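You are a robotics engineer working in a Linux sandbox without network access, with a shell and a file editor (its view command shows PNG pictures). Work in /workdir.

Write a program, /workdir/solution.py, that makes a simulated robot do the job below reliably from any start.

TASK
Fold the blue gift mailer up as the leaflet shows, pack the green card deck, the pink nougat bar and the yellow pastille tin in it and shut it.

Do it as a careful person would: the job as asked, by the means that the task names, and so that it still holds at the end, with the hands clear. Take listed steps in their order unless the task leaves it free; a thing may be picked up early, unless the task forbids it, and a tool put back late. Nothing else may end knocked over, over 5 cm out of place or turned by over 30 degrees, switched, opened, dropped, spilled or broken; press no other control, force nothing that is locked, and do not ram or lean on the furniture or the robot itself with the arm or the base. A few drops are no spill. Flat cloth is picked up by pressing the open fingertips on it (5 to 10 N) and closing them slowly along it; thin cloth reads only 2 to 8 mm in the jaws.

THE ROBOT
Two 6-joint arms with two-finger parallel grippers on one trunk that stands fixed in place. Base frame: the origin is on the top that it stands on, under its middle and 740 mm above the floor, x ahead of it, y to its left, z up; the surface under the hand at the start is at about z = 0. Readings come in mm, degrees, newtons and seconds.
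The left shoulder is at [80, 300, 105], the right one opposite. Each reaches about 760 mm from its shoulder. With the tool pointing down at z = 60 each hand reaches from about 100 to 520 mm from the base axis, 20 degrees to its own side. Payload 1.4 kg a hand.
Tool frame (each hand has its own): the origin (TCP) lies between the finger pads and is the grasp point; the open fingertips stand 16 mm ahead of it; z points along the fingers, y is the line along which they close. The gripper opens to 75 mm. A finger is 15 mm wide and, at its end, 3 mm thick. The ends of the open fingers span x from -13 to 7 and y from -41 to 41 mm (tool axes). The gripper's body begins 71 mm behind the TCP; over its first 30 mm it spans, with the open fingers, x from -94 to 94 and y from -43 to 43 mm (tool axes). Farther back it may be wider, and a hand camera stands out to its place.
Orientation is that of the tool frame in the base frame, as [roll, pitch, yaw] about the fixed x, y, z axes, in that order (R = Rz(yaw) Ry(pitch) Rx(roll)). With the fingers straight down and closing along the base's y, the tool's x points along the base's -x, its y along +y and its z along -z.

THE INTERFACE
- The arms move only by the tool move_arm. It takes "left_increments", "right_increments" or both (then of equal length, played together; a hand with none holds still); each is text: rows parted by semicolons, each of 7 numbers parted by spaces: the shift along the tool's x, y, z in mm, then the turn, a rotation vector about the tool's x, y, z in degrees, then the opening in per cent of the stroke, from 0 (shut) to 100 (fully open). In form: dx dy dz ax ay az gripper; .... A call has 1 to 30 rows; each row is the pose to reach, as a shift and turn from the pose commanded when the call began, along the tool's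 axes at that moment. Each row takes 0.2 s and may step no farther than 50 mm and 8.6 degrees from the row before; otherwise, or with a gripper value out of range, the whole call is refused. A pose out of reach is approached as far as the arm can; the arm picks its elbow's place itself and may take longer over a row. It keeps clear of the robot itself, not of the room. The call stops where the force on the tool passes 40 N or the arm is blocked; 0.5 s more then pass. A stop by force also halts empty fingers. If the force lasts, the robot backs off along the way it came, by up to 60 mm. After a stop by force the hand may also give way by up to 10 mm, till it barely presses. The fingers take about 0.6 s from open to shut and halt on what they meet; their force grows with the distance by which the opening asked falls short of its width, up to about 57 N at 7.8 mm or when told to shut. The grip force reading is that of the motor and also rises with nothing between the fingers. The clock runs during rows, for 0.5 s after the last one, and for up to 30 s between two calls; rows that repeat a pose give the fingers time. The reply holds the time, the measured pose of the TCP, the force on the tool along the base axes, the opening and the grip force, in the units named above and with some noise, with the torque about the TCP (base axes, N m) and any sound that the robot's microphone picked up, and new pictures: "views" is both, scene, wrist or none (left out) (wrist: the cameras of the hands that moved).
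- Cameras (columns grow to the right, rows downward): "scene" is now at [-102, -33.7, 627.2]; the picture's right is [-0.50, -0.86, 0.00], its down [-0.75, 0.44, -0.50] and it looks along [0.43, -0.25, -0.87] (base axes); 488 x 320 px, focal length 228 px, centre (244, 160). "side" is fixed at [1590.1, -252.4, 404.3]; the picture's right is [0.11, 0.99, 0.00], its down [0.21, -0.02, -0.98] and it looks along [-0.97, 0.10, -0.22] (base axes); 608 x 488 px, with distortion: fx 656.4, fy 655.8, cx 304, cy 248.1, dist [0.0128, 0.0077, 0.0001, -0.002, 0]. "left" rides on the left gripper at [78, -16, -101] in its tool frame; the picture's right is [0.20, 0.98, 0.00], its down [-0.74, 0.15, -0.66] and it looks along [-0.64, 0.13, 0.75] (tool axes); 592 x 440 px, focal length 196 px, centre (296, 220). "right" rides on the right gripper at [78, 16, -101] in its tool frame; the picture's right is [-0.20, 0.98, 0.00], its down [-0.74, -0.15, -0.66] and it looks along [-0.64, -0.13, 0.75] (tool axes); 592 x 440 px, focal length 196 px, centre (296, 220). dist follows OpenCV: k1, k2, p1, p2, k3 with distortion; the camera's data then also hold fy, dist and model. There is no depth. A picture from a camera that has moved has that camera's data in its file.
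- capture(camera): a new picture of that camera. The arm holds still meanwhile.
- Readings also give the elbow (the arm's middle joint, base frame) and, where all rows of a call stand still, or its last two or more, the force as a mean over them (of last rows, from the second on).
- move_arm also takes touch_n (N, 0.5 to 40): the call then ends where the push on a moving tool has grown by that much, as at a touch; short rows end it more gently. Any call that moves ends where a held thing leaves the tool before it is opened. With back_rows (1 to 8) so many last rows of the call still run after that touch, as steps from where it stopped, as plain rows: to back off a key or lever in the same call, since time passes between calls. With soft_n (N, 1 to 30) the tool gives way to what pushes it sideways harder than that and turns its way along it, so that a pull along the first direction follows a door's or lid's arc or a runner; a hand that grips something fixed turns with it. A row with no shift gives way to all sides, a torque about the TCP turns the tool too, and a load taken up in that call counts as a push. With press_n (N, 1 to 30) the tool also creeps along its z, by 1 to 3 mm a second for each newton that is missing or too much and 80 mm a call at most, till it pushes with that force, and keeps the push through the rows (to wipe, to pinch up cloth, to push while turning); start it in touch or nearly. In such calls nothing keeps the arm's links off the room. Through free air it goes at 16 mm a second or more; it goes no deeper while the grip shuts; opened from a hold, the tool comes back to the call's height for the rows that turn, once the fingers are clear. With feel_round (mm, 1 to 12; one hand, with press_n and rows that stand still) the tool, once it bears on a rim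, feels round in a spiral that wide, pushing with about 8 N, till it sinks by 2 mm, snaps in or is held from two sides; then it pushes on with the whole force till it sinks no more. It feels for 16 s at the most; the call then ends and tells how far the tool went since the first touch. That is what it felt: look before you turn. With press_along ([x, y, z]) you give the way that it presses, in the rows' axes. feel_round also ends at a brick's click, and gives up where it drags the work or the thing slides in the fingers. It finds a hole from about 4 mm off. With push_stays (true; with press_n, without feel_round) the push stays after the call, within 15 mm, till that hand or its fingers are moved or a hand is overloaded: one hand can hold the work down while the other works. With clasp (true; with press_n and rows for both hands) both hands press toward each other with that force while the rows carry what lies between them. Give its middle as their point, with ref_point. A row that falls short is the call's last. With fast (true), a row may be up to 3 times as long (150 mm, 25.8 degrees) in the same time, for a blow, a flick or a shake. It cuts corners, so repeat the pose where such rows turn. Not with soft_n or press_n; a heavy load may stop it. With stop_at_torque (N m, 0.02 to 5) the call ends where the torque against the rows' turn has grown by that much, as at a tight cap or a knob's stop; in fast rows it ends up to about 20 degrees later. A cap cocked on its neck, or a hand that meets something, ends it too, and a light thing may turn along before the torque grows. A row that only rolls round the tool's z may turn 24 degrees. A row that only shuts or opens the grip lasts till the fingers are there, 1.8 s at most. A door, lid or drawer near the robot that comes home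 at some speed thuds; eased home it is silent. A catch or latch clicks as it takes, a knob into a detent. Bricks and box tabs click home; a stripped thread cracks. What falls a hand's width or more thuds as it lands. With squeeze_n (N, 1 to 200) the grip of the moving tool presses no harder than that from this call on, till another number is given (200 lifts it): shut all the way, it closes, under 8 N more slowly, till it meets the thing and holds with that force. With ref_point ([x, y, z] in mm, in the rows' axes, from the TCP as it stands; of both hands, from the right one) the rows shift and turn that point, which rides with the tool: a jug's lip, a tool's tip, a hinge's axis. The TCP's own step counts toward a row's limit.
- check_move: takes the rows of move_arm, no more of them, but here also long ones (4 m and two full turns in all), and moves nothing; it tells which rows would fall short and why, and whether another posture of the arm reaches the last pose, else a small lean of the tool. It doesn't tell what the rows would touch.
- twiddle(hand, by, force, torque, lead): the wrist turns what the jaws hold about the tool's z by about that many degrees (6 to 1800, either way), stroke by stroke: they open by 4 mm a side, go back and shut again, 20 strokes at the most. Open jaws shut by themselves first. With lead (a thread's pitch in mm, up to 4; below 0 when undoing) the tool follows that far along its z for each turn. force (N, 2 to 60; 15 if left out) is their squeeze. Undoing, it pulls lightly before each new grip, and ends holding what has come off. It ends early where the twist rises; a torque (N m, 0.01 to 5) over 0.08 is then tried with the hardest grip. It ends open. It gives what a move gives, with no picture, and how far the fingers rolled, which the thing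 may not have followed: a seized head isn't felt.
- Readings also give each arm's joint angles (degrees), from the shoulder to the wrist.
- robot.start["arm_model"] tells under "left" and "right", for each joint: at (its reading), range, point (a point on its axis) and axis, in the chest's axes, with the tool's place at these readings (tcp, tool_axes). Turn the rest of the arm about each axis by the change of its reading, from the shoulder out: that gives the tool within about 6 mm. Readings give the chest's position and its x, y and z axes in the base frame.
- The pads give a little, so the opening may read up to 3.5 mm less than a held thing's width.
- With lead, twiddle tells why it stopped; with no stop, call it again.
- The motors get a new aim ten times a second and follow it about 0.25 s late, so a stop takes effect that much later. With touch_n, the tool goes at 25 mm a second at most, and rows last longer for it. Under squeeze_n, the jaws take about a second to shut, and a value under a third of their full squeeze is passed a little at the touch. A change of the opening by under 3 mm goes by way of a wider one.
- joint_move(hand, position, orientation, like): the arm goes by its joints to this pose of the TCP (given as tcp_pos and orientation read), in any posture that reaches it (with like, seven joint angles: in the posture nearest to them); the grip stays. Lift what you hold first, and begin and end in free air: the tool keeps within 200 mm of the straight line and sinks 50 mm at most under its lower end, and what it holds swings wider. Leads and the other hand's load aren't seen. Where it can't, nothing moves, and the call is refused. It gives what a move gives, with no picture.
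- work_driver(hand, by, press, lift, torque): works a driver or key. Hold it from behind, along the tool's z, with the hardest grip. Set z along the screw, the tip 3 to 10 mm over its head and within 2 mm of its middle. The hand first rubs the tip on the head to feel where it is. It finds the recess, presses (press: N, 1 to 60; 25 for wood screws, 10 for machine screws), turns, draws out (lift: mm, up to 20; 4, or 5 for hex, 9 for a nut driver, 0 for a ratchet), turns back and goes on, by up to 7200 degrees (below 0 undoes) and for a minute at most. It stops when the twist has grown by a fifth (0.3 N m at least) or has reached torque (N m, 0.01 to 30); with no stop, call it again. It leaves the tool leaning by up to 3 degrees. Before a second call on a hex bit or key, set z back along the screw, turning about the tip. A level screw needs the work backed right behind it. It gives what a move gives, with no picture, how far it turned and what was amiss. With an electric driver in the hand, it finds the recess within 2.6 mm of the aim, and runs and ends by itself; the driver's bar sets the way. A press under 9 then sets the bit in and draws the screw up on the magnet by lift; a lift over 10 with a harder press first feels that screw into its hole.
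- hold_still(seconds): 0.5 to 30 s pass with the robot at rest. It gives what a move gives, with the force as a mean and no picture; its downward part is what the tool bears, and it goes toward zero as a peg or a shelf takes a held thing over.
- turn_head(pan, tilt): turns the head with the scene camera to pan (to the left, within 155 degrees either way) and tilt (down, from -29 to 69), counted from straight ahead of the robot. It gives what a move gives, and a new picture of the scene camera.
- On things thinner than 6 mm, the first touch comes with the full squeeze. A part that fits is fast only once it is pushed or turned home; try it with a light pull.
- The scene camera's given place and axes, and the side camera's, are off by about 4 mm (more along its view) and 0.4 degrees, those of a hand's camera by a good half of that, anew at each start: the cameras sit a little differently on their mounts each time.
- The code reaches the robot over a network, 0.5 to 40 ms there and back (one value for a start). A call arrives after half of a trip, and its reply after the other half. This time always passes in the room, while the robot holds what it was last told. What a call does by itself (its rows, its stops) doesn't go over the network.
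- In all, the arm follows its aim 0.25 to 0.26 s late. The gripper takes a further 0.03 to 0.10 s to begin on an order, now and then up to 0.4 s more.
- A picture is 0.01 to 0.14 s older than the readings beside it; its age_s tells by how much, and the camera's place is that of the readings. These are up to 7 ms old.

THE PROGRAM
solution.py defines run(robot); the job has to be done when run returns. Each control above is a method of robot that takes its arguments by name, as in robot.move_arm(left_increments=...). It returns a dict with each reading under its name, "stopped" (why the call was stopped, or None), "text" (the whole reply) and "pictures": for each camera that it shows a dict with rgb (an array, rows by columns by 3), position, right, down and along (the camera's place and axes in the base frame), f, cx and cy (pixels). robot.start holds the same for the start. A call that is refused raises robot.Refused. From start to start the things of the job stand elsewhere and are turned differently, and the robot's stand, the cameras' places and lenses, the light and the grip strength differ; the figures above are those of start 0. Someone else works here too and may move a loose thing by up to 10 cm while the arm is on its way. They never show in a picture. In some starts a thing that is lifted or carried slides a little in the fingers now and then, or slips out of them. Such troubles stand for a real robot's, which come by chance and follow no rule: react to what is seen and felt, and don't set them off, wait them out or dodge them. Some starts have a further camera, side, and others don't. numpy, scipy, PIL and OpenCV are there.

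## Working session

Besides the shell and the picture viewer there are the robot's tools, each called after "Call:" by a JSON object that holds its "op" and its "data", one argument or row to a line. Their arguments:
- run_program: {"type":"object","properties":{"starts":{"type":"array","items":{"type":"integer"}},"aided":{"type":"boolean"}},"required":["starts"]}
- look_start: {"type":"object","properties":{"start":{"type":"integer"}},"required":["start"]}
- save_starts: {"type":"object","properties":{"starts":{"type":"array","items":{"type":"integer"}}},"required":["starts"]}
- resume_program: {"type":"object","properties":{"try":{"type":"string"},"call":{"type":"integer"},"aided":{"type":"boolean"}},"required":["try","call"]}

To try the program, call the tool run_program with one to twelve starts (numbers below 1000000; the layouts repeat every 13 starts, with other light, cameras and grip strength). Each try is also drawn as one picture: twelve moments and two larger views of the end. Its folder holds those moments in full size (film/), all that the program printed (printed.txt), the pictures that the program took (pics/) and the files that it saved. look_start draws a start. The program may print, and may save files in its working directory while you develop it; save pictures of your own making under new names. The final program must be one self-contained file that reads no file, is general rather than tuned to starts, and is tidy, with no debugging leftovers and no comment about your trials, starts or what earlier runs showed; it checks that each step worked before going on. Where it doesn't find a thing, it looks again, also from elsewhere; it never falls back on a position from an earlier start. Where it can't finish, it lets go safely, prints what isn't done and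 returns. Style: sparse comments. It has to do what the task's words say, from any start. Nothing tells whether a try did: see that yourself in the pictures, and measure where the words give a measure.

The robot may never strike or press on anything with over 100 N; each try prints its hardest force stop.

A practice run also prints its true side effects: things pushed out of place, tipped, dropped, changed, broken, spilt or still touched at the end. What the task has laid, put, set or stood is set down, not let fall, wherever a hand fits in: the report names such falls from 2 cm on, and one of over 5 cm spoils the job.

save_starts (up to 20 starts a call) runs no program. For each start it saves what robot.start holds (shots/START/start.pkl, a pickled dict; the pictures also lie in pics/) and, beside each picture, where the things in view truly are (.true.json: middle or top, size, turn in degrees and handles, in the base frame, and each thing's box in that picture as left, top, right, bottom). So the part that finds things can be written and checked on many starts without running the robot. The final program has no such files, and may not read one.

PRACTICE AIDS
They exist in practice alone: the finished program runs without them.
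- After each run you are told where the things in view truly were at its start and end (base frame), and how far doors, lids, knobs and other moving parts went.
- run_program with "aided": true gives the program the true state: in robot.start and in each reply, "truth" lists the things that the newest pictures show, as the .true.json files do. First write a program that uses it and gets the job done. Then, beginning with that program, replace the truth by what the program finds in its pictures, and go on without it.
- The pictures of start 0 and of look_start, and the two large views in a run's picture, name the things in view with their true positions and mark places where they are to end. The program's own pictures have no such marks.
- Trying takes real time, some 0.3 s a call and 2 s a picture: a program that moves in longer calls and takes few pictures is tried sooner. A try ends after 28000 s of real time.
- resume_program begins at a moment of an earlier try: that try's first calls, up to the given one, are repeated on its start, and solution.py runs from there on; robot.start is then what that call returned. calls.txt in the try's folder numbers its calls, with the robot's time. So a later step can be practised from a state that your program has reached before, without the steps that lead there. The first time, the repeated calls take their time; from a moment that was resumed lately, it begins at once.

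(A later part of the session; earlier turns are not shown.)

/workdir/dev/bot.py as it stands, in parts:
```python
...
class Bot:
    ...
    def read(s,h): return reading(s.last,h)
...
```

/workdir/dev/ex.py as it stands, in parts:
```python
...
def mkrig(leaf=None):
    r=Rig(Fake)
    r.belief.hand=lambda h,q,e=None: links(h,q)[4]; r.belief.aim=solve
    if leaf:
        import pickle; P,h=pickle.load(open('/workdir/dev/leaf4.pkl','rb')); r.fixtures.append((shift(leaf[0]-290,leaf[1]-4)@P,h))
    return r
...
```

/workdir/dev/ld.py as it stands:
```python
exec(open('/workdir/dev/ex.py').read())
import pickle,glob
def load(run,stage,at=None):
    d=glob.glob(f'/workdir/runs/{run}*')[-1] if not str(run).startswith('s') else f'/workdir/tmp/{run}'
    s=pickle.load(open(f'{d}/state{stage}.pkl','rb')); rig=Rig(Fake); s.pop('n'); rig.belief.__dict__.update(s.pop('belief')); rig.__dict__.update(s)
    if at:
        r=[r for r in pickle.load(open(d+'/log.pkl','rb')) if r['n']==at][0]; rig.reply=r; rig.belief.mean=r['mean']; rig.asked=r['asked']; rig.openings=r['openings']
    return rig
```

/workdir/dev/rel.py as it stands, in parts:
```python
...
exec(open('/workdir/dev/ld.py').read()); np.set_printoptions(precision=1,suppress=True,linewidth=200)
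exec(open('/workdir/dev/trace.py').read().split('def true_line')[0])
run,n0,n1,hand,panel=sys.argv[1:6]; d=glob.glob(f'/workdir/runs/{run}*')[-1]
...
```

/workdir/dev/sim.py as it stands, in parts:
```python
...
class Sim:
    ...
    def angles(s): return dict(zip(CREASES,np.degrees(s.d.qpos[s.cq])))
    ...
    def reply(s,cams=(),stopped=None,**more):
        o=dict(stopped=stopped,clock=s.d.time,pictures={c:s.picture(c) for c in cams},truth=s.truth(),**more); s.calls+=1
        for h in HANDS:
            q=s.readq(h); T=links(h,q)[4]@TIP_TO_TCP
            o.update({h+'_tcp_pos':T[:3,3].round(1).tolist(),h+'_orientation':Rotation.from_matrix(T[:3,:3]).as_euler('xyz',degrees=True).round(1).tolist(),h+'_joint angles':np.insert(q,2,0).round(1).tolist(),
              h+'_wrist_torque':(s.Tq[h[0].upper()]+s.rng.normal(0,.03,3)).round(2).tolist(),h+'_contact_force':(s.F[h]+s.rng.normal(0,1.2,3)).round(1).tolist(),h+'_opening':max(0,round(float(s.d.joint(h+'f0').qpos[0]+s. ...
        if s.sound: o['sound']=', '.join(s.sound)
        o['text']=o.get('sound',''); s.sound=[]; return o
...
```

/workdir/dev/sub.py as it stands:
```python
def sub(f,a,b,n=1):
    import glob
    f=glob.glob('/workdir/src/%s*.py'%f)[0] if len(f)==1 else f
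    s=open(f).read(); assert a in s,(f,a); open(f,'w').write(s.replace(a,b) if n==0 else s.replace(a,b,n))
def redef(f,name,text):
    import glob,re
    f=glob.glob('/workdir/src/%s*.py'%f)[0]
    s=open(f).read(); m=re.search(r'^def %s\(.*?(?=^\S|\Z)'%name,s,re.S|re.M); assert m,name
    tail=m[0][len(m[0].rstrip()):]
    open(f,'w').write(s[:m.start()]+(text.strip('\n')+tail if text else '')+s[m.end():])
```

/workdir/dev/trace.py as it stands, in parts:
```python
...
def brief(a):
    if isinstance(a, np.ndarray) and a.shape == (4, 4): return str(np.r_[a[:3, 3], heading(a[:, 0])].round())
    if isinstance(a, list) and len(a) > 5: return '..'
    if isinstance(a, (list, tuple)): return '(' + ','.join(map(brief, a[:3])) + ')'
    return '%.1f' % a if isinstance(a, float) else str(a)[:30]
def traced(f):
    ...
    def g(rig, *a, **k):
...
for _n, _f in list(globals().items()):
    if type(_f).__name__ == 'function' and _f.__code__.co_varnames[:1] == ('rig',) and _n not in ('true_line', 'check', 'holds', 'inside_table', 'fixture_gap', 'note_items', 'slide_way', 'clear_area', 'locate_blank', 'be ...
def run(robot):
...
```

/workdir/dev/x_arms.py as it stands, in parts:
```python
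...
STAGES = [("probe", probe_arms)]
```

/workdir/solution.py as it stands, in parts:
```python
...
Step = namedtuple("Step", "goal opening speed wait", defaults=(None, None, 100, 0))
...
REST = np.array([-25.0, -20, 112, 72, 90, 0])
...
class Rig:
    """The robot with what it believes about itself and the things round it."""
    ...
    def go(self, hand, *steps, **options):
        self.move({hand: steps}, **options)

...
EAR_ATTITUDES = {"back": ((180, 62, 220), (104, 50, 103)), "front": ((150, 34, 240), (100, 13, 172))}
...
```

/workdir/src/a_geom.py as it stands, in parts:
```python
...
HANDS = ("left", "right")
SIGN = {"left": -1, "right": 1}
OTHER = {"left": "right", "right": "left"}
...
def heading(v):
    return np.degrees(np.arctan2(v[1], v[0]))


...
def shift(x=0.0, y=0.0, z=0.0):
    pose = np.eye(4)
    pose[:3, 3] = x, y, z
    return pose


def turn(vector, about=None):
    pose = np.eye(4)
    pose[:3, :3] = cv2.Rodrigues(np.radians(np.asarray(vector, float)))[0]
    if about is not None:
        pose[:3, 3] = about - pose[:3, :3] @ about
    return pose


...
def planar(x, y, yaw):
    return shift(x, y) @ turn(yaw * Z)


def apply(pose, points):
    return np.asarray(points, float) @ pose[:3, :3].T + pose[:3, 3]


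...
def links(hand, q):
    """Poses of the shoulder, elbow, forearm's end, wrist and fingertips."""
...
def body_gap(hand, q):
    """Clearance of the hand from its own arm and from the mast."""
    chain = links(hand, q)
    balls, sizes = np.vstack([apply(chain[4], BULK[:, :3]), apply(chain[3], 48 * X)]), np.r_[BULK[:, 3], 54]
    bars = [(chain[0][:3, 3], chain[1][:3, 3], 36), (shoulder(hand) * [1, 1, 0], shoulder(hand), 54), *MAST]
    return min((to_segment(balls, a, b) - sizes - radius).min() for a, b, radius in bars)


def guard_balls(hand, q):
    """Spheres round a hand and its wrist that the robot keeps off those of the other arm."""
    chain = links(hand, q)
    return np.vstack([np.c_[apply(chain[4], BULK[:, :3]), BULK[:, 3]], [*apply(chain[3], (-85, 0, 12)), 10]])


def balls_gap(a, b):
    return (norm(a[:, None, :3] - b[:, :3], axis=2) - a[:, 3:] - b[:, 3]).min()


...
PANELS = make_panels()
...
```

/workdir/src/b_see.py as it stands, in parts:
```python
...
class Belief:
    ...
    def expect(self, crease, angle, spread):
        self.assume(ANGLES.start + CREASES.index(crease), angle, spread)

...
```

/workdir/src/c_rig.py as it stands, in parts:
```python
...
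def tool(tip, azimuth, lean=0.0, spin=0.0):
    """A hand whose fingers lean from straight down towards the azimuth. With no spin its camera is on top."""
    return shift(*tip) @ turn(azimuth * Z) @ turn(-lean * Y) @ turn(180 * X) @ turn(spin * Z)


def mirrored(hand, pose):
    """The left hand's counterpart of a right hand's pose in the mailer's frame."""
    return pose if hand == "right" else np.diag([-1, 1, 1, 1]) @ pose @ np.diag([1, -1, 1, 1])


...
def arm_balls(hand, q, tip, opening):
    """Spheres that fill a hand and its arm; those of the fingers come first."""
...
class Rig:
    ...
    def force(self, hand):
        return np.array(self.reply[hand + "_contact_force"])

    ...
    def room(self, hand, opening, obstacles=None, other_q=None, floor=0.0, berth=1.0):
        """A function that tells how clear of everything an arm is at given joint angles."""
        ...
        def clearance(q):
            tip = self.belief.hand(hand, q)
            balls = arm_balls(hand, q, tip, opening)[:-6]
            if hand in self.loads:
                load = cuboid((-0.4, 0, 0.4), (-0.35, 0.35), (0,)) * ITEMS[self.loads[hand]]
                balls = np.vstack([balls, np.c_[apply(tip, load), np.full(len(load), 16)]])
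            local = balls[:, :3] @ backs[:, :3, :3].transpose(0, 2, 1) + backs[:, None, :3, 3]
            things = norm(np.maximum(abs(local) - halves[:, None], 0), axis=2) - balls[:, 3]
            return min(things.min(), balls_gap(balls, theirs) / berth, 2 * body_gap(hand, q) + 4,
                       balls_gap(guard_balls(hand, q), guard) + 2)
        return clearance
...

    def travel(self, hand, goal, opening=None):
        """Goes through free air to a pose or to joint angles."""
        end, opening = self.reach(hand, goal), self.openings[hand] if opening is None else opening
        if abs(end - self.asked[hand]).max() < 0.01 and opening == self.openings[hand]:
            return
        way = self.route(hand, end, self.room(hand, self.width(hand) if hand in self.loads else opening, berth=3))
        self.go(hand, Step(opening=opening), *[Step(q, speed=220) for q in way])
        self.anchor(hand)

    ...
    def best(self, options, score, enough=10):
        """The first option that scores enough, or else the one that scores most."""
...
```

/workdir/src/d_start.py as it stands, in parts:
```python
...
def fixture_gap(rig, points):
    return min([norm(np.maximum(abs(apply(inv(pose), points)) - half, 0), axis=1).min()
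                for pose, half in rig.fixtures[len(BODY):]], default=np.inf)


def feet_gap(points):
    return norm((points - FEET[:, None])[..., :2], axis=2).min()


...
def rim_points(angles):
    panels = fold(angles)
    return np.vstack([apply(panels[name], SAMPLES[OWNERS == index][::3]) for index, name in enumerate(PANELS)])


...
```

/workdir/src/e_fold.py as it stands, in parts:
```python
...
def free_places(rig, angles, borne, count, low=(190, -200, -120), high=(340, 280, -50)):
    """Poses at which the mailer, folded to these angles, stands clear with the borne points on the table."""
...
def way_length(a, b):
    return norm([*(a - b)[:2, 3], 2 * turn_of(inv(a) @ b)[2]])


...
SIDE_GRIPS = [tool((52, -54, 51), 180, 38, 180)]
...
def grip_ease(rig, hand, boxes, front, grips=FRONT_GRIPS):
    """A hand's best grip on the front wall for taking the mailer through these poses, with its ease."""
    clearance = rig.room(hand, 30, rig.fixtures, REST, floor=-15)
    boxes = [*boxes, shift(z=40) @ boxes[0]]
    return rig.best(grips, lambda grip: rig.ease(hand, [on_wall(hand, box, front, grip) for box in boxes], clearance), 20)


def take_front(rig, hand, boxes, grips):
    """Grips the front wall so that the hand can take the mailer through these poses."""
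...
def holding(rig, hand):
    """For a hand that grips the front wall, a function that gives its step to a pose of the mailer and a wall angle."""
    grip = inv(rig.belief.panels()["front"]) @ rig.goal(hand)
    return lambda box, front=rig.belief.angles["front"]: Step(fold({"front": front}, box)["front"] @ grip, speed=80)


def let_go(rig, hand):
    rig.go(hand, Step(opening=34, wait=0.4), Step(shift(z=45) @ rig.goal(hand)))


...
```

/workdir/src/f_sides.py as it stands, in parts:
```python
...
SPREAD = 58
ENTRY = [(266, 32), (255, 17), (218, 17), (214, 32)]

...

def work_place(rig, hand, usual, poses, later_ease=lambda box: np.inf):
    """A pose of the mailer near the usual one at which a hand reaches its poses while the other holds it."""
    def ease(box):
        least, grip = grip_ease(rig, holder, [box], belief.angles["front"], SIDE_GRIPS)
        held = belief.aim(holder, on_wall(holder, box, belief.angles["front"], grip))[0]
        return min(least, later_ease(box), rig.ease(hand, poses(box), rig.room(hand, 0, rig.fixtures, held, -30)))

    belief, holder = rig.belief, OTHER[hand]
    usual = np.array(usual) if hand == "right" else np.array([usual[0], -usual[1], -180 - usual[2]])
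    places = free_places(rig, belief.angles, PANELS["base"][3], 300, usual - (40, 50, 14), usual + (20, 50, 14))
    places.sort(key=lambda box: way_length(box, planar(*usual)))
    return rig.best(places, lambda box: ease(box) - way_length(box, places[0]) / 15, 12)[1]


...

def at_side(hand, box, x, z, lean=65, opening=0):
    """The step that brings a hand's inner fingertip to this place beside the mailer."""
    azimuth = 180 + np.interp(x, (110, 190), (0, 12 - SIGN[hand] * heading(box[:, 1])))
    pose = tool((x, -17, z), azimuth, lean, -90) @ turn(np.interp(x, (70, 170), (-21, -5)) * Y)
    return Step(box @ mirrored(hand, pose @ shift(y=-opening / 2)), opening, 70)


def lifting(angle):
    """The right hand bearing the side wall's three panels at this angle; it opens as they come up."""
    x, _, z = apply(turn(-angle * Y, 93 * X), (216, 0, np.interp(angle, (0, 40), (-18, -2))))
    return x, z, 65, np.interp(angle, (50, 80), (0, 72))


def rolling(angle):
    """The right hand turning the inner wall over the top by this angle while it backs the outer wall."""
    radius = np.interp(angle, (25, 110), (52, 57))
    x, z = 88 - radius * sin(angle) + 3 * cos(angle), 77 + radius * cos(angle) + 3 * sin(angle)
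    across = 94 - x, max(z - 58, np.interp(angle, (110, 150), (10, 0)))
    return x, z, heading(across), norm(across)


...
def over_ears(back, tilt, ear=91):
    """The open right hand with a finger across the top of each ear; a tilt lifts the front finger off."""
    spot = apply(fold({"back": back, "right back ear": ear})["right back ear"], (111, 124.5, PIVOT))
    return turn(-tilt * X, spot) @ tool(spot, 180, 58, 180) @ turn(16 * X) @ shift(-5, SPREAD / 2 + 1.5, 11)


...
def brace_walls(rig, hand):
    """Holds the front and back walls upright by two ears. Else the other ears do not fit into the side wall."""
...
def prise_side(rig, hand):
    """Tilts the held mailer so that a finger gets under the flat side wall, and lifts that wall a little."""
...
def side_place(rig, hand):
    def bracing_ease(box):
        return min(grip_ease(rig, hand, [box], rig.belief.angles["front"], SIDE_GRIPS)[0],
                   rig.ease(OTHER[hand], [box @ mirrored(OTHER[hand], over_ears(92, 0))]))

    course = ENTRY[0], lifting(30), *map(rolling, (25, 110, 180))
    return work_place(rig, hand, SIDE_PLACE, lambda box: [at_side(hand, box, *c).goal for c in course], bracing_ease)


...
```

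```bash
cd /workdir; grep -l "blocked" runs/*/out.txt runs/*/printed.txt 2>/dev/null | tr '\n' ' '; grep -h "blocked" runs/0[23]*/out.txt | cut -c1-120 | head -5; rm -f tmp/a.png; python - <<'E'
import cv2,glob,numpy as np
im=cv2.imread('/workdir/runs/048_start3/film.png'); print(im.shape)
a=cv2.resize(cv2.imread(sorted(glob.glob('/workdir/runs/048_start3/film/*'))[-1])[90:230,390:560],None,fx=3,fy=3,interpolation=cv2.INTER_CUBIC)
h,w=im.shape[:2]; b=im[h-int(w/2*.66):,w//2:]; b=cv2.resize(b,(int(b.shape[1]*420/b.shape[0]),420)); cv2.imwrite('/workdir/tmp/a.png',np.hstack([a,b]))
E
```

```text
runs/048_start3/out.txt (1000, 1280, 3)
```

View /workdir/tmp/a.png

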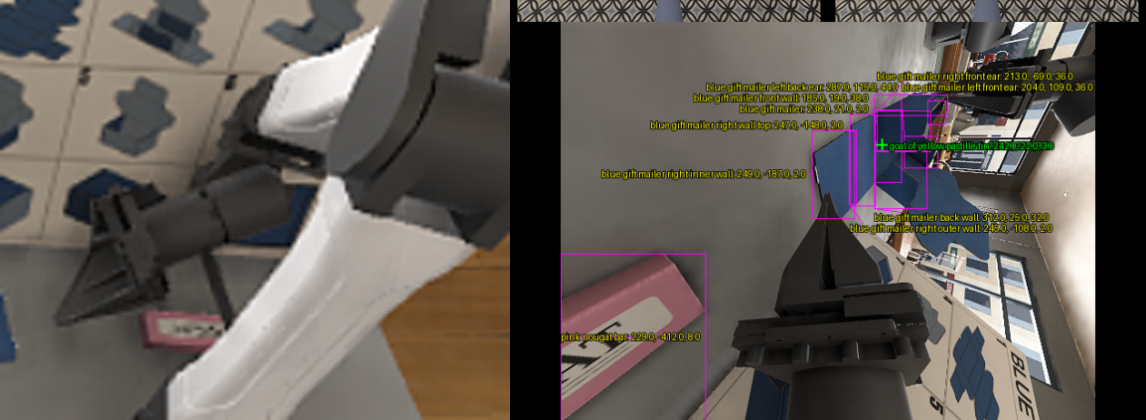

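```bash
cd /workdir; cat > tmp/e.py <<'E'
exec(open('/workdir/dev/sub.py').read())
sub('c','def travel(self, hand, goal, opening=None):','def travel(self, hand, goal, opening=None, speed=200):')
sub('c','''        self.go(hand, Step(opening=opening), *[Step(q, speed=220) for q in way])
''','''        try:
            self.go(hand, Step(opening=opening), *[Step(q, speed=speed) for q in way])
        except Trouble:
            if speed < 100 or "blocked" not in str(self.reply["stopped"]) or norm(self.force(hand)) > 8:
                raise
            self.travel(hand, goal, opening, 70)
''')
E
python tmp/e.py; cat > dev/x_p.py <<'E'
def part(rig,hand='right'):
    belief, holder = rig.belief, OTHER[hand]
    slack, front = holding(rig,holder)(belief.box,77), 77
    prise_side(rig, hand)
    rig.go(holder, slack)
    belief.expect("front", front, 2)
    let_go(rig, holder)
    rig.travel(holder, REST)
    take_front(rig, hand, [], SIDE_GRIPS)
    brace_walls(rig, holder)
STAGES[6]=('x',part)
E
./mk 6 9 048_start3 at=192 x=dev/x_p.py moves=1
```

```text
resume at call 192
```

Call:
{"op": "resume_program", "data": {
  "try": "048_start3",
  "call": 192,
  "aided": true
}}

```text
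start 3: the program ran to its end; ended at 363 s after 3 calls; force stops 0; side effects: gift box front is still touched; picture: runs/049_start3/film.png
truly, at the start (base frame, mm): blue gift mailer middle [184.0, 52.0, 2.0], turned -112.0 degrees; green card deck middle [422.0, 190.0, 8.0], turned 55.0 degrees; blue gift mailer inside top [188.0, 50.0, 3.0], turned -112.0 degrees; pink nougat bar middle [229.0, -412.0, 8.0], turned 85.0 degrees; yellow pastille tin middle [254.0, -214.0, 8.0], turned 125.0 degrees; mailer leaflet middle [428.0, -342.0, 133.0], turned -94.0 degrees; blue gift mailer left inner wall middle [262.0, 246.0, 2.0], turned to 0.0 degrees (shut 90.0, open 0.0); blue gift mailer left wall top middle [248.0, 209.0, 2.0], turned to 0.0 degrees (shut 90.0, open 0.0); blue gift mailer right lid wing middle [309.0, -116.0, 2.0], turned to 0.0 degrees (shut 90.0, open 0.0); blue gift mailer left back ear middle [309.0, 124.0, 2.0], turned to 0.0 degrees (shut 90.0, open 0.0); blue gift mailer left outer wall middle [233.0, 172.0, 2.0], turned to -0.0 degrees (shut 90.0, open 0.0); blue gift mailer left lid wing middle [391.0, 86.0, 2.0], turned to 0.0 degrees (shut 90.0, open 0.0); blue gift mailer right back ear middle [224.0, -87.0, 2.0], turned to 0.0 degrees (shut 90.0, open 0.0); blue gift mailer right inner wall middle [106.0, -142.0, 2.0], turned to 0.0 degrees (shut 90.0, open 0.0); blue gift mailer right wall top middle [121.0, -106.0, 2.0], turned to 0.0 degrees (shut 90.0, open 0.0); blue gift mailer left front ear middle [144.0, 191.0, 2.0], turned to -0.0 degrees (shut 90.0, open 0.0)
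truly, at the end (base frame, mm): blue gift mailer middle [257.0, 12.0, 6.0], turned -87.0 degrees; green card deck middle [424.0, 365.0, 8.0], turned 120.0 degrees; blue gift mailer inside top [261.0, 12.0, 7.0], turned -87.0 degrees; pink nougat bar middle [229.0, -412.0, 8.0], turned 85.0 degrees; yellow pastille tin middle [73.0, -467.0, 8.0], turned 0.0 degrees; blue gift mailer left front ear middle [226.0, 100.0, 41.0], turned to 91.8 degrees (shut 90.0, open 0.0); blue gift mailer front wall middle [207.0, 10.0, 45.0], turned to 92.6 degrees (shut 90.0, open 0.0); blue gift mailer right inner wall middle [267.0, -197.0, 7.0], turned to 0.4 degrees (shut 90.0, open 0.0); blue gift mailer left outer wall middle [250.0, 142.0, 6.0], turned to 1.0 degrees (shut 90.0, open 0.0); blue gift mailer left back ear middle [308.0, 106.0, 44.0], turned to 88.4 degrees (shut 90.0, open 0.0); blue gift mailer right wall top middle [265.0, -157.0, 6.0], turned to -0.4 degrees (shut 90.0, open 0.0); blue gift mailer left wall top middle [248.0, 182.0, 6.0], turned to -0.1 degrees (shut 90.0, open 0.0); blue gift mailer back wall middle [332.0, 16.0, 31.0], turned to 57.0 degrees (shut 90.0, open 0.0); blue gift mailer right outer wall middle [263.0, -118.0, 6.0], turned to 0.1 degrees (shut 90.0, open 0.0); blue gift mailer right front ear middle [235.0, -78.0, 42.0], turned to 92.8 degrees (shut 90.0, open 0.0); blue gift mailer left inner wall middle [246.0, 221.0, 6.0], turned to 0.0 degrees (shut 90.0, open 0.0)
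truly, parts that move: blue gift mailer left inner wall turns from 90 (shut) to 0 (open) degrees: 0 at the start, 0 to 0.1 on the way, 0 at the end; blue gift mailer left wall top turns from 90 (shut) to 0 (open) degrees: 0 at the start, -0.1 to 0 on the way, -0.1 at the end; blue gift mailer right lid wing turns from 90 (shut) to 0 (open) degrees: 0 at the start, 0 to 0.8 on the way, 0.8 at the end; blue gift mailer left back ear turns from 90 (shut) to 0 (open) degrees: 0 at the start, 0 to 155 on the way, 88.4 at the end; blue gift mailer left outer wall turns from 90 (shut) to 0 (open) degrees: -0 at the start, -0 to 1 on the way, 1 at the end; blue gift mailer left lid wing turns from 90 (shut) to 0 (open) degrees: 0 at the start, 0 to 1.4 on the way, 1.3 at the end; blue gift mailer right back ear turns from 90 (shut) to 0 (open) degrees: 0 at the start, 0 to 158.5 on the way, 90.6 at the end; blue gift mailer right inner wall turns from 90 (shut) to 0 (open) degrees: 0 at the start, 0 to 0.4 on the way, 0.4 at the end
failed
```

```bash
cd /workdir; ./so 049 6 290 150 | grep -A2 "!!.*block"; ./so 049 6 190 190 | grep -A100 "> brace\|FAILED" | grep -v "fit .* [lr] [01]" | grep -v "work_place\|side_place"
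```

```text
 !! 194 stopp stopped in row 16 (right hand): the arm was blocked; the commanded pose is now the measured one
 m 194 t362 r d[0 -7 5] F[0 -1 -1] o0.0 | 256 13 5 -87 3
 !! 195 stopp stopped in row 2 (right hand): the arm was blocked; the commanded pose is now the measured one
 m 195 t363 r d[0 -4 0] F[0 0 0] o0.0 | 257 12 6 -87 4
FAILED ['run:1866', 'part:1793', 'prise_side:1717', 'travel:894', 'travel:890', 'go:816', 'move:809'] Trouble('a move ended early: stopped in row 2 (r
FAILED ['run:1866', 'part:1793', 'prise_side:1717', 'travel:894', 'travel:890', 'go:816', 'move:809'] Trouble('a move ended early: stopped in row 2 (right hand): the arm was blocked; the com
end t362.6 {} box [235.6 29.6 -86.9] err [-21.4 17.6 0.1] z6 t4 F 90/93 B 54/57 lfe 97/92 lbe 90/88 rfe 97/93 rbe 95/91
items ([424.0, 365.0, 8.0], 120.0, 0) ([229.0, -412.0, 8.0], 85.0, 0) ([73.0, -467.0, 8.0], 0.0, 0)
```

```bash
cd /workdir; cat > tmp/q.py <<'E'
exec(open('/workdir/dev/ld.py').read())
import pickle,json
st=pickle.load(open('/workdir/runs/048_start3/state6.pkl','rb')); P,half=st['fixtures'][-1]
for run in ('048','049','047','045'):
  for r in pickle.load(open(f'/workdir/runs/{run}_start3/log.pkl','rb')):
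    q=np.delete(r['right_joint angles'],2)
    if r['stopped'] or (q[4]<55 and q[0]<-12 and not r['pictures'] and r['n'] in (192,222,196)):
        c=links('right',q); b=arm_balls('right',q,c[4],0); l=apply(inv(P),b[:,:3]); g=norm(np.maximum(abs(l)-half,0),axis=1)-b[:,3]; i=g.argsort()[:2]
        print(run,r['n'],bool(r['stopped']),q,i,g[i],'wrist',c[3][:3,3],'fore',c[2][:3,3],'knob',apply(c[3],(-85,0,12)),'n in wrist',c[3][:3,:3].T@P[:3,2],'d',(c[3]-P)[:3,3]@P[:3,2]-60,r['right_contact_force'])
E
python tmp/q.py | sed 's/  */ /g'; python - <<'E'
import cv2,glob,numpy as np
d='/workdir/runs/049_start3/'
f=sorted(glob.glob('/workdir/start0/pics/*side.png')); im=cv2.imread(f[0]); cv2.imwrite('/workdir/tmp/a.png',cv2.resize(im[150:360,220:620],None,fx=3,fy=3,interpolation=cv2.INTER_CUBIC))
E
```

```text
048 193 True [-21.7 22.3 120.7 80.4 43.6 -49.3] [22 21] [22.7 34.1] wrist [ 305.9 -397.9 136. ] fore [ 353.2 -416.7 189.8] knob [ 355.7 -417.7 68.9] n in wrist [ 1. -0.3 0.1] d 100.74030286178063 [-0.3, -0.7, -1.1]
049 194 True [-21.8 24.5 121. 81.6 40.9 -52.7] [22 21] [20.8 32.9] wrist [ 304.6 -397.9 127. ] fore [ 355. -418. 177.4] knob [ 350.2 -416.1 56.6] n in wrist [ 0.9 -0.3 0.2] d 96.63435196712916 [0.2, -0.6, -0.7]
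049 195 True [-22. 26.5 121.3 81.4 39.4 -54.7] [22 21] [16.9 29.3] wrist [ 303.9 -398.6 117.7] fore [ 355.9 -419.5 166. ] knob [ 347. -416. 45.5] n in wrist [ 0.9 -0.3 0.2] d 91.80349970985785 [0.0, 0.1, 0.3]
047 222 False [-27.6 23.5 126.4 77.5 35.9 -52.2] [22 21] [27.4 37.3] wrist [ 277.6 -413.8 115.2] fore [ 325.9 -439. 165.3] knob [ 320.8 -436.3 44.6] n in wrist [ 0.9 -0.3 0.2] d 111.28866615266188 [0.6, 0.7, 1.2]
045 192 False [-25.8 25.6 123.5 78.9 36.8 -52.6] [22 21] [18.9 29.5] wrist [ 290.8 -411.6 114.3] fore [ 340.3 -435.5 163.8] knob [ 334. -432.5 43.1] n in wrist [ 0.9 -0.3 0.2] d 100.02452375115698 [1.4, -0.9, -0.8]
045 196 False [-23.7 26.6 126.8 72.7 34.8 -50.1] [22 21] [12.6 23.2] wrist [ 287.3 -399.8 97.6] fore [ 336.1 -421.2 149. ] knob [ 333.4 -420. 28.1] n in wrist [ 0.9 -0.3 0.2] d 93.88277800739527 [-1.2, 0.0, 0.2]
```

```bash
cd /workdir; sed -n 158,205p dev/sim.py | cut -c1-250; grep -n "leaflet" dev/sim.py | cut -c1-260 | head -4
```

```text
        if s.sound: o['sound']=', '.join(s.sound)
        o['text']=o.get('sound',''); s.sound=[]; return o
    def move_arm(s,views=None,touch_n=None,squeeze_n=None,press_n=None,**k):
        rows={h:np.array([r.split() for r in k.pop(h+'_increments').split(';')],float) for h in HANDS if h+'_increments' in k}; assert not k,k
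        n={len(r) for r in rows.values()}; assert len(n)==1 and max(n)<=30; n=max(n); c0=dict(s.cmd); more={}; stop=None; lim={h:(s.F[h].copy(),touch_n or 99) for h in rows}
        for h,r in rows.items():
            P=[np.eye(4)]+[shift(*x[:3])@turn(x[3:6]) for x in r]
            for a,b in zip(P,P[1:]):
                if norm((b-a)[:3,3])>50 or norm(turn_of(inv(a)@b))>8.6: raise s.Refused('row too long')
            if r[:,6].min()<0 or r[:,6].max()>100: raise s.Refused('grip')
            if squeeze_n: s.m.actuator_forcerange[7*HANDS.index(h)+6]=[-2*min(57,squeeze_n),114]
        for i in range(n):
            to={}; t=.2
            for h,r in rows.items():
                if press_n: c0[h]=shift(*s.cmd[h][:3,2]*.2*(press_n+2+s.F[h]@s.cmd[h][:3,2]))@c0[h]
                T=c0[h]@shift(*r[i,:3])@turn(r[i,3:6]); q,mg=solve(h,T@inv(TIP_TO_TCP))
                gg=balls_gap(guard_balls(h,q),guard_balls(OTHER[h],s.q[OTHER[h]]))
                if mg<0 or body_gap(h,q)<-6 or gg<-2: more[h+' hand out of reach, approached as far as the arm can']=f'row {i+1} q {q} gap {body_gap(h,q):.0f} other {gg:.0f}'; continue
                dist=norm((T-s.cmd[h])[:3,3]); t=max(t,abs(q-s.q[h]).max()/100,dist/25 if touch_n else 0)
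                if abs(T-s.cmd[h]).max()<1e-3: t=max(t,abs(r[i,6]*.75-s.g[h])/110)
                s.cmd[h]=T; to[h]=q; s.g[h]=r[i,6]*.75
            stop=s.run(t,to,lim)
            if stop or more: break
        if stop:
            for h in rows: s.q[h]=s.readq(h); s.cmd[h]=links(h,s.q[h])[4]@TIP_TO_TCP
        s.run(.5)
        return s.reply({'both':['scene',*rows],'scene':['scene'],'wrist':list(rows)}.get(views,[]),stop and f'stopped in row {i+1} ({stop} hand): force',**more)
    def joint_move(s,hand,position,orientation,like=None):
        T=shift(*position); T[:3,:3]=Rotation.from_euler('xyz',orientation,degrees=True).as_matrix(); q,mg=solve(hand,T@inv(TIP_TO_TCP))
        if mg<0: raise s.Refused('no posture')
        s.cmd[hand]=T; s.run(.4+abs(q-s.q[hand]).max()/50,{hand:q}); s.run(.5); return s.reply()
    def check_move(s,**k): return {'text':'every row is in reach'}
    def capture(s,camera): return s.reply([camera])
    def hold_still(s,seconds): s.run(seconds); return s.reply()
    def turn_head(s,pan,tilt): s.head=[pan,tilt]; s.run(1); return s.reply(['scene'])
    def view(s,eye,at,f=420,w=400,h=300):
        z=np.array(at,float)-eye; z/=norm(z); x=np.cross(z,Z); x/=norm(x); T=shift(*eye); T[:3,:3]=np.array([x,np.cross(z,x),z]).T
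        return s.draw(T,f,w,h,('mast','Lupper','Rupper','Lelbow','Relbow','Lfore','Rfore'),1)
if __name__=='__main__':
    o=[]
    for k in(3,12):
        s=Sim(k); t=time.time(); s.run(5); print(time.time()-t); t=time.time(); s.picture('left'); print(time.time()-t,s.truth()[-4:],s.hits)
        st=pickle.load(open(f'/workdir/shots/{k}/start.pkl','rb')); print(st['pictures']['scene']['position'],s.start['pictures']['scene']['position'])
        o.append(np.hstack([s.start['pictures']['scene']['rgb'],st['pictures']['scene']['rgb'],cv2.resize(s.start['pictures']['right']['rgb'],(430,320))]))
    cv2.imwrite('/workdir/tmp/a.png',np.vstack(o)[...,::-1])
21:    else: x,a=EDGE[k]; T['table']=[*apply(planar(x,0,a),[60,-310,0])[:2],a]; T['mailer leaflet']=[*apply(planar(30,-165,a),[-210,-96,0])[:2],a+180]
34:        W+=geom('world',apply(planar(*L['mailer leaflet']),[(x,y,z) for x in(-210,210) for y,z in((-96,0),(96,0),(96,240),(78.4,249))]),(170,162,148),'room','leaflet')
35:        for x,y in itertools.product((-134,0,134),(48,138,222)): W+=geom('world',apply(planar(*L['mailer leaflet'])@shift(y=-96)@turn(55*X),cuboid((x-40,x+40),(y-28,y+28),(0,1))),(70,90,125),'none','ink')
100:            if a[0] in 'LR' or b[0] in 'LR' or 'leaflet' in(a,b) or 'mast' in(a,b):
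```

```bash
cd /workdir; cat > tmp/e.py <<'E'
exec(open('/workdir/dev/sub.py').read())
sub('c','def travel(self, hand, goal, opening=None, speed=200):','def travel(self, hand, goal, opening=None):')
sub('c','''        try:
            self.go(hand, Step(opening=opening), *[Step(q, speed=speed) for q in way])
        except Trouble:
            if speed < 100 or "blocked" not in str(self.reply["stopped"]) or norm(self.force(hand)) > 8:
                raise
            self.travel(hand, goal, opening, 70)
''','''        self.go(hand, Step(opening=opening), *[Step(q, speed=220) for q in way])
''')
sub('c','''            return min(things.min(), balls_gap(balls, theirs) / berth, 2 * body_gap(hand, q) + 4,
                       balls_gap(guard_balls(hand, q), guard) + 2)''',
'''            wrist = apply(links(hand, q)[3], [(-55, 0, 10)])
            return min(things.min(), balls_gap(balls, theirs) / berth, 2 * body_gap(hand, q) + 4,
                       balls_gap(guard_balls(hand, q), guard) + 2, fixture_gap(self, wrist) - 48)''')
sub('f','''    places = free_places(rig, belief.angles, PANELS["base"][3], 300, usual - (40, 50, 14), usual + (20, 50, 14))
    places.sort(key=lambda box: way_length(box, planar(*usual)))
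    return rig.best(places, lambda box: ease(box) - way_length(box, places[0]) / 15, 12)[1]''',
'''    return place_near(rig, usual, ease)''')
sub('f','''def work_place(''','''def place_near(rig, usual, ease, enough=15):
    """A free pose of the mailer that weighs ease of work against the distance from the usual x, y and yaw."""
    places = [box for reach in np.array([(25, 35, 10), (45, 80, 20), (80, 170, 35)])
              for box in free_places(rig, rig.belief.angles, PANELS["base"][3], 250, usual - reach, usual + reach)]
    scored = []
    for box in sorted(places, key=lambda box: way_length(box, planar(*usual))):
        cost = way_length(box, planar(*usual)) / 20
        if any(score >= enough - cost for score, _ in scored):
            break
        scored.append((min(enough, ease(box)) - cost, box))
    return rig.best(scored, lambda pair: pair[0], enough)[1][1]


def work_place(''')
p='/workdir/dev/sim.py'; s=open(p).read()
s=s.replace("            stop=s.run(t,to,lim)\n","""            lg=lambda h,q:norm(np.maximum(abs(apply(inv(planar(*s.L['mailer leaflet'])@shift(y=-96)@turn(55*X)@shift(0,152,-60))@links(h,q)[3],(-55,0,10)))-(210,152,60),0))
            for h in to:
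                if lg(h,to[h])<min(48,lg(h,s.q[h])): stop=h+' blocked'
            stop=stop or s.run(t,to,lim)
""")
open(p,'w').write(s)
p='/workdir/dev/trace.py'; s=open(p).read(); s=s.replace("'true_line', 'check',","'true_line', 'work_place', 'side_place', 'hold_upright', 'check',"); s=s.replace("    return '%.1f' % a if isinstance(a, float) else str(a)[:30]","    return '%.1f' % a if isinstance(a, float) else '' if callable(a) else str(a)[:30]"); open(p,'w').write(s)
E
python tmp/e.py; ./rs 3 6 9; ./so 3 6 300 | grep "< place\|FAIL\|ALL\|cpu"; ./mk 6 9 048_start3 moves=1
```

```text
failed
 < place_near [233. 10. 0. -93.]
FAILED ['run:66', '<lambda>:11', 'raise_side:171', 'prise_side:150', 'go:168', 'move:161'] Trouble('a move ended early: stopped in row 1 (right blocked hand): force')
resume at call 184
```

```bash
cd /workdir; cat > tmp/q.py <<'E'
exec(open('/workdir/dev/ld.py').read())
for L,z0,a0 in ((65,17,12),(50,7,12),(50,7,4),(42,5,4),(42,5,12)):
  def at(box, x, z, lean=L, opening=0):
    azimuth = 180 + np.interp(x, (110, 190), (0, a0 - heading(box[:, 1])))
    return box@tool((x, -17, z), azimuth, lean, -90) @ turn(np.interp(x, (70, 170), (-21, -5)) * Y)@ shift(y=-opening / 2),opening
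  def lif(angle):
    x, _, z = apply(turn(-angle * Y, 93 * X), (216, 0, np.interp(angle, (0, 105-L), (-18-(65-L)*.8, -2))))
    return x, z, np.interp(angle,(40,80),(L,65)), np.interp(angle, (50, 80), (0, 72))
  C=[(262,z0+15),(255,z0),(218,z0),lif(30),lif(50),lif(75),rolling(30)]
  for leaf,ps in (((347,-126),((236,28,-82),(220,40,-86))),((290,4),((200,60,-86),(220,110,-90)))):
    rig=mkrig(leaf)
    print(L,a0,leaf,*[[int(rig.ease('right',[P],rig.room('right',o,rig.fixtures,REST,-30))) for P,o in (at(planar(*p),*c) for c in C)] for p in ps])
E
python tmp/q.py
```

```text
65 12 (347, -126) [-12, -21, -21, 1, 27, 32, 28] [14, 5, 3, 8, 15, 31, 17]
65 12 (290, 4) [-21, -25, -24, -12, 9, 30, 15] [-19, -28, -21, 5, 41, 29, 27]
50 12 (347, -126) [5, -2, 0, 25, 47, 33, 28] [11, 9, 6, 11, 26, 33, 17]
50 12 (290, 4) [-32, -33, -16, -4, 27, 33, 15] [-1, -1, 4, 29, 52, 33, 27]
50 4 (347, -126) [22, 14, 18, 30, 39, 33, 28] [-17, -19, -12, -2, 23, 35, 17]
50 4 (290, 4) [-58, -56, -25, -9, 32, 31, 15] [-9, 0, 16, 39, 58, 30, 27]
42 4 (347, -126) [33, 25, 29, 29, 43, 34, 28] [-23, -21, -5, 2, 30, 36, 17]
42 4 (290, 4) [-55, -51, -12, 4, 39, 32, 15] [4, 12, 22, 44, 64, 32, 27]
42 12 (347, -126) [17, 9, 14, 37, 49, 34, 28] [1, 2, 7, 10, 31, 34, 17]
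42 12 (290, 4) [-38, -34, -8, 0, 34, 35, 15] [2, 7, 13, 35, 56, 34, 27]
```

```bash
cd /workdir; cat > tmp/q.py <<'E'
exec(open('/workdir/dev/ld.py').read())
def at(box,L,a0,sp, x, z, lean=None, opening=0):
    w=np.interp(x, (110, 190), (0, 1)); azimuth = 180 + w*(a0 - heading(box[:, 1]))
    return box@tool((x, -17, z), azimuth, lean or L, -90+w*sp) @ turn(np.interp(x, (70, 170), (-21, -5)) * Y)@ shift(y=-opening / 2)
def lif(L,angle):
    x, _, z = apply(turn(-angle * Y, 93 * X), (216, 0, np.interp(angle, (0, 105-L), (-18-(65-L)*.8, -2))))
    return x, z, np.interp(angle,(40,80),(L,65)), np.interp(angle, (50, 80), (0, 72))
rig=mkrig((290,4)); room=rig.room('right',0,rig.fixtures,REST,-30); A={'front':76,'back':62,**{f'{h} {w} ear':91 for h in HANDS for w in EAR_ATTITUDES}}; shape=rim_points(A); R=[]
for p in itertools.product(range(150,240,15),range(0,140,20),range(-110,-60,7)):
    box=planar(*p); pts=apply(box,shape); f=min(fixture_gap(rig,pts),feet_gap(pts)-45)
    if f<10: continue
    g=[grip_ease(rig,h,[box],76,SIDE_GRIPS)[0] for h in HANDS]+[rig.ease('left',[box@mirrored('left',over_ears(92,0))]),rig.ease('right',[at(box,65,0,0,*rolling(30))],room)]
    if min(g)<0: continue
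    b=max((rig.ease('right',[at(box,L,a0,sp,*c) for c in ((255,8),(218,8),lif(L,30),lif(L,60))],room),L,a0,sp) for L in(45,55) for a0 in (-10,0,10,20,30) for sp in (-20,0,25))
    R.append((int(min(b[0],*g)),p,int(f),np.int32(g),np.int32(b)))
for r in sorted(R,key=lambda r:-r[0])[:14]: print(*r)
E
time python tmp/q.py
```

```text
2 (225, 120, -103) 26 [ 2 37 30 10] [31 45 20 25]
0 (210, 20, -89) 16 [17 54 21  8] [  0  45  20 -20]
0 (225, 80, -96) 11 [ 3 59 28 16] [  0  45  30 -20]
-2 (225, 60, -96) 10 [16 59 36 12] [ -2  45  30 -20]
-5 (225, 100, -103) 21 [ 3 42 57 15] [-5 45 20 25]
-6 (210, 60, -96) 24 [ 7 37 12  9] [ -6  45  30 -20]
-8 (195, 0, -82) 14 [42 30 19 10] [ -8  45  20 -20]
-13 (225, 40, -103) 11 [27 52 47  0] [-13  55  30 -20]
-27 (225, 60, -103) 15 [18 58 50  9] [-27  55  30 -20]
-30 (225, 80, -103) 19 [13 52 53 14] [-30  45  10  25]
-56 (210, 60, -103) 29 [14 34 45  8] [-56  55  30 -20]
-69 (225, 60, -110) 19 [27 43 60 10] [-69  45  10  25]
-75 (225, 40, -110) 12 [32 50 60  1] [-75  55  30 -20]
-76 (195, 60, -103) 43 [ 3  8 25  7] [-76  45  10  25]
real	0m1.814s
user	0m1.841s
sys	0m0.089s
```

```bash
cd /workdir; cat > tmp/e.py <<'E'
exec(open('/workdir/dev/sub.py').read())
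sub('f','ENTRY = [(266, 32), (255, 17), (218, 17), (214, 32)]','ENTRY = [(264, 30), (255, 9), (220, 9), (216, 22)]')
sub('f','x, z, lean=65, opening=0','x, z, lean=50, opening=0')
sub('f','(0, 12 - SIGN','(0, 7 - SIGN')
sub('f','np.interp(angle, (0, 40), (-18, -2))','np.interp(angle, (0, 55), (-30, -2))')
sub('f','return x, z, 65, np.interp','return x, z, np.interp(angle, (40, 80), (50, 65)), np.interp')
sub('f','course = ENTRY[0], lifting(30)','course = *ENTRY[:3], lifting(30)')
E
python tmp/e.py; ./rs 3 6 9; ./so 3 6 300 | grep "< place\|FAIL\|ALL\|cpu"; ./so 3 6 2; ./mk 6 9 048_start3 moves=1
```

```text
failed
 < place_near [282. 120. 0. -100.]
== done 6 call 214 t354 cpu21
FAILED ['run:66', '<lambda>:12', 'roll_side:183', 'travel:242', 'go:168', 'move:161'] Trouble('a move ended early: stopped in row 13 (right blocked hand): force')
end t357.2 {'Lfin-left back ear': 6, 'Lfin-left front ear': 9} box [298.9 116.9 -91.6] t4 r[3.2 0. -1. ] F 82/90 B 90/90 lfe 99/74 lbe 86/80 lo -0/4 rfe 93/92 rbe 84/85 ro 20/15
items ([423.4, 389.7, 8.1], -0.3, 0) ([229.0, -412.0, 8.0], 85.0, 0) ([36.9, -469.6, 8.1], 0.0, 0)
resume at call 184
```

Call:
{"op": "resume_program", "data": {
  "try": "048_start3",
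  "call": 184,
  "aided": true
}}

```text
start 3: the program ran to its end; ended at 390 s after 21 calls; force stops 0; side effects: gift box right inner is still touched; picture: runs/050_start3/film.png
truly, at the start (base frame, mm): blue gift mailer middle [184.0, 52.0, 2.0], turned -112.0 degrees; green card deck middle [422.0, 190.0, 8.0], turned 55.0 degrees; blue gift mailer inside top [188.0, 50.0, 3.0], turned -112.0 degrees; pink nougat bar middle [229.0, -412.0, 8.0], turned 85.0 degrees; yellow pastille tin middle [254.0, -214.0, 8.0], turned 125.0 degrees; mailer leaflet middle [428.0, -342.0, 133.0], turned -94.0 degrees; blue gift mailer left inner wall middle [262.0, 246.0, 2.0], turned to 0.0 degrees (shut 90.0, open 0.0); blue gift mailer left wall top middle [248.0, 209.0, 2.0], turned to 0.0 degrees (shut 90.0, open 0.0); blue gift mailer right lid wing middle [309.0, -116.0, 2.0], turned to 0.0 degrees (shut 90.0, open 0.0); blue gift mailer left back ear middle [309.0, 124.0, 2.0], turned to 0.0 degrees (shut 90.0, open 0.0); blue gift mailer left outer wall middle [233.0, 172.0, 2.0], turned to -0.0 degrees (shut 90.0, open 0.0); blue gift mailer left lid wing middle [391.0, 86.0, 2.0], turned to 0.0 degrees (shut 90.0, open 0.0); blue gift mailer right back ear middle [224.0, -87.0, 2.0], turned to 0.0 degrees (shut 90.0, open 0.0); blue gift mailer right inner wall middle [106.0, -142.0, 2.0], turned to 0.0 degrees (shut 90.0, open 0.0); blue gift mailer right wall top middle [121.0, -106.0, 2.0], turned to 0.0 degrees (shut 90.0, open 0.0); blue gift mailer left front ear middle [144.0, 191.0, 2.0], turned to -0.0 degrees (shut 90.0, open 0.0)
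truly, at the end (base frame, mm): blue gift mailer middle [262.0, 223.0, 48.0], turned -119.0 degrees; green card deck middle [431.0, 370.0, 8.0], turned 114.0 degrees; blue gift mailer inside top [265.0, 222.0, 46.0], turned -119.0 degrees; pink nougat bar middle [229.0, -412.0, 8.0], turned 85.0 degrees; yellow pastille tin middle [73.0, -467.0, 8.0], turned 0.0 degrees; blue gift mailer right wall top middle [194.0, 69.0, 57.0], turned to -0.5 degrees (shut 90.0, open 0.0); blue gift mailer right inner wall middle [182.0, 32.0, 61.0], turned to -0.4 degrees (shut 90.0, open 0.0); blue gift mailer right outer wall middle [206.0, 107.0, 52.0], turned to 13.3 degrees (shut 90.0, open 0.0); blue gift mailer right front ear middle [231.0, 138.0, 103.0], turned to 92.6 degrees (shut 90.0, open 0.0); blue gift mailer right back ear middle [273.0, 115.0, 26.0], turned to 90.5 degrees (shut 90.0, open 0.0); blue gift mailer left front ear middle [317.0, 294.0, 104.0], turned to 91.7 degrees (shut 90.0, open 0.0); blue gift mailer left outer wall middle [324.0, 337.0, 49.0], turned to -0.4 degrees (shut 90.0, open 0.0); blue gift mailer front wall middle [260.0, 224.0, 121.0], turned to 74.1 degrees (shut 90.0, open 0.0); blue gift mailer left inner wall middle [361.0, 407.0, 48.0], turned to -0.0 degrees (shut 90.0, open 0.0); blue gift mailer right lid wing middle [343.0, 55.0, 2.0], turned to 0.7 degrees (shut 90.0, open 0.0); blue gift mailer back wall middle [318.0, 193.0, 2.0], turned to 59.5 degrees (shut 90.0, open 0.0)
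truly, parts that move: blue gift mailer left inner wall turns from 90 (shut) to 0 (open) degrees: 0 at the start, 0 to 0.1 on the way, -0 at the end; blue gift mailer left wall top turns from 90 (shut) to 0 (open) degrees: 0 at the start, -0.1 to 0 on the way, -0.1 at the end; blue gift mailer right lid wing turns from 90 (shut) to 0 (open) degrees: 0 at the start, 0 to 0.8 on the way, 0.7 at the end; blue gift mailer left back ear turns from 90 (shut) to 0 (open) degrees: 0 at the start, 0 to 155 on the way, 88.4 at the end; blue gift mailer left outer wall turns from 90 (shut) to 0 (open) degrees: -0 at the start, -0.4 to 8 on the way, -0.4 at the end; blue gift mailer left lid wing turns from 90 (shut) to 0 (open) degrees: 0 at the start, 0 to 1.4 on the way, 1.3 at the end; blue gift mailer right back ear turns from 90 (shut) to 0 (open) degrees: 0 at the start, 0 to 158.5 on the way, 90.5 at the end; blue gift mailer right inner wall turns from 90 (shut) to 0 (open) degrees: 0 at the start, -0.4 to 6.7 on the way, -0.4 at the end
failed
```

```bash
cd /workdir; ./so 050 6 190 170 | grep -A100 "> brace\|FAILED" | grep -v "fit .* [lr] [01]" | grep -v "> place_near"
```

```text
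FAILED ['run:1862', '<lambda>:1783', 'raise_side:1753', 'take_front:1421', 'check:1014'] Trouble('the mailer is not as it should be')
end t390.3 {} box [276.3 122.9 -95.5] err [14.3 -100.1 23.5] z48 t60 F 75/74 B 54/60 lfe 96/92 lbe 90/88 rfe 97/93 rbe 94/90 ro 17/13
items ([431.0, 370.0, 8.0], 114.0, 0) ([229.0, -412.0, 8.0], 85.0, 0) ([73.0, -467.0, 8.0], 0.0, 0)
```

```bash
cd /workdir; ./so 050 6 190 170 | grep -A10 "> prise"; cat > tmp/q.py <<'E'
exec(open('/workdir/dev/ld.py').read())
import pickle
s=pickle.load(open('/workdir/runs/048_start3/state6.pkl','rb')); rig=Rig(Fake); rig.belief.__dict__.update(s.pop('belief')); rig.__dict__.update(s)
C=[*ENTRY[:3], lifting(30), *map(rolling, (25, 110, 180))]
for p in ((236,28,-82),(228,28,-84),(236,45,-82),(225,40,-80)):
    box=planar(*p); print(p,[int(grip_ease(rig,h,[box],rig.belief.angles['front'],SIDE_GRIPS)[0]) for h in HANDS],int(rig.ease('left',[box@mirrored('left',over_ears(92,0))])),[int(rig.ease('right',[at_side('right',box,*c).goal],rig.room('right',0,rig.fixtures,REST,-30))) for c in C],int(fixture_gap(rig,apply(box,rim_points(rig.belief.angles)))))
E
python tmp/q.py
```

```text
 > prise_side right call 191 t364
 m 192 t366 l d[2 -3 2] F[0 1 5] o2.6 | 278 112 2 -97 0 F91
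 m 193 t368 r d[0 -1 -1] F[2 -2 0] o0.0 | 278 112 2 -97 0
 m 194 t369 l d[2 -1 1] F[0 0 5] o2.6 | 278 115 14 -97 8 lo8
 m 195 t371 r d[0 -1 -2] F[2 -4 -1] o0.0 | 279 122 9 -97 4 lo4 ro7 rt6 ri5
 m 196 t373 l d[-1 -1 2] F[0 1 4] o2.6 r d[-1 -1 -2] F[3 -1 0] o0.0 | 277 116 2 -96 0 B57 lo0 ro43 rt8
 m 197 t378 r d[0 0 -2] F[0 1 -1] o0.0 | 277 116 2 -96 0 ro17 rt1 ri1
 fit 199 rs 0.91 box [276.3 122.9 -95.5] err [-0.7 6.9 0.5] z2 t0 F 91/92 B 54/57 lfe 96/92 lbe 90/88 rfe 97/93 rbe 94/91 ro 17/17
 m 200 t379 l d[0 -3 2] F[0 1 2] o2.6 | 277 114 2 -96 0 F74
 m 201 t381 l d[2 0 -1] F[0 -1 -1] o33.7 | 277 114 2 -96 0
 m 202 t386 l d[-1 -1 -1] F[-1 -1 -2] o33.7 | 277 114 2 -96 0
(236, 28, -82) [23, 59] 26 [-1, -12, -6, 17, 26, 84, 49] 21
(228, 28, -84) [18, 59] 26 [12, 1, 6, 19, 19, 72, 49] 37
(236, 45, -82) [6, 59] 11 [-1, -11, -5, 19, 27, 79, 49] 22
(225, 40, -80) [13, 59] -2 [0, -10, -2, 22, 26, 74, 49] 25
```

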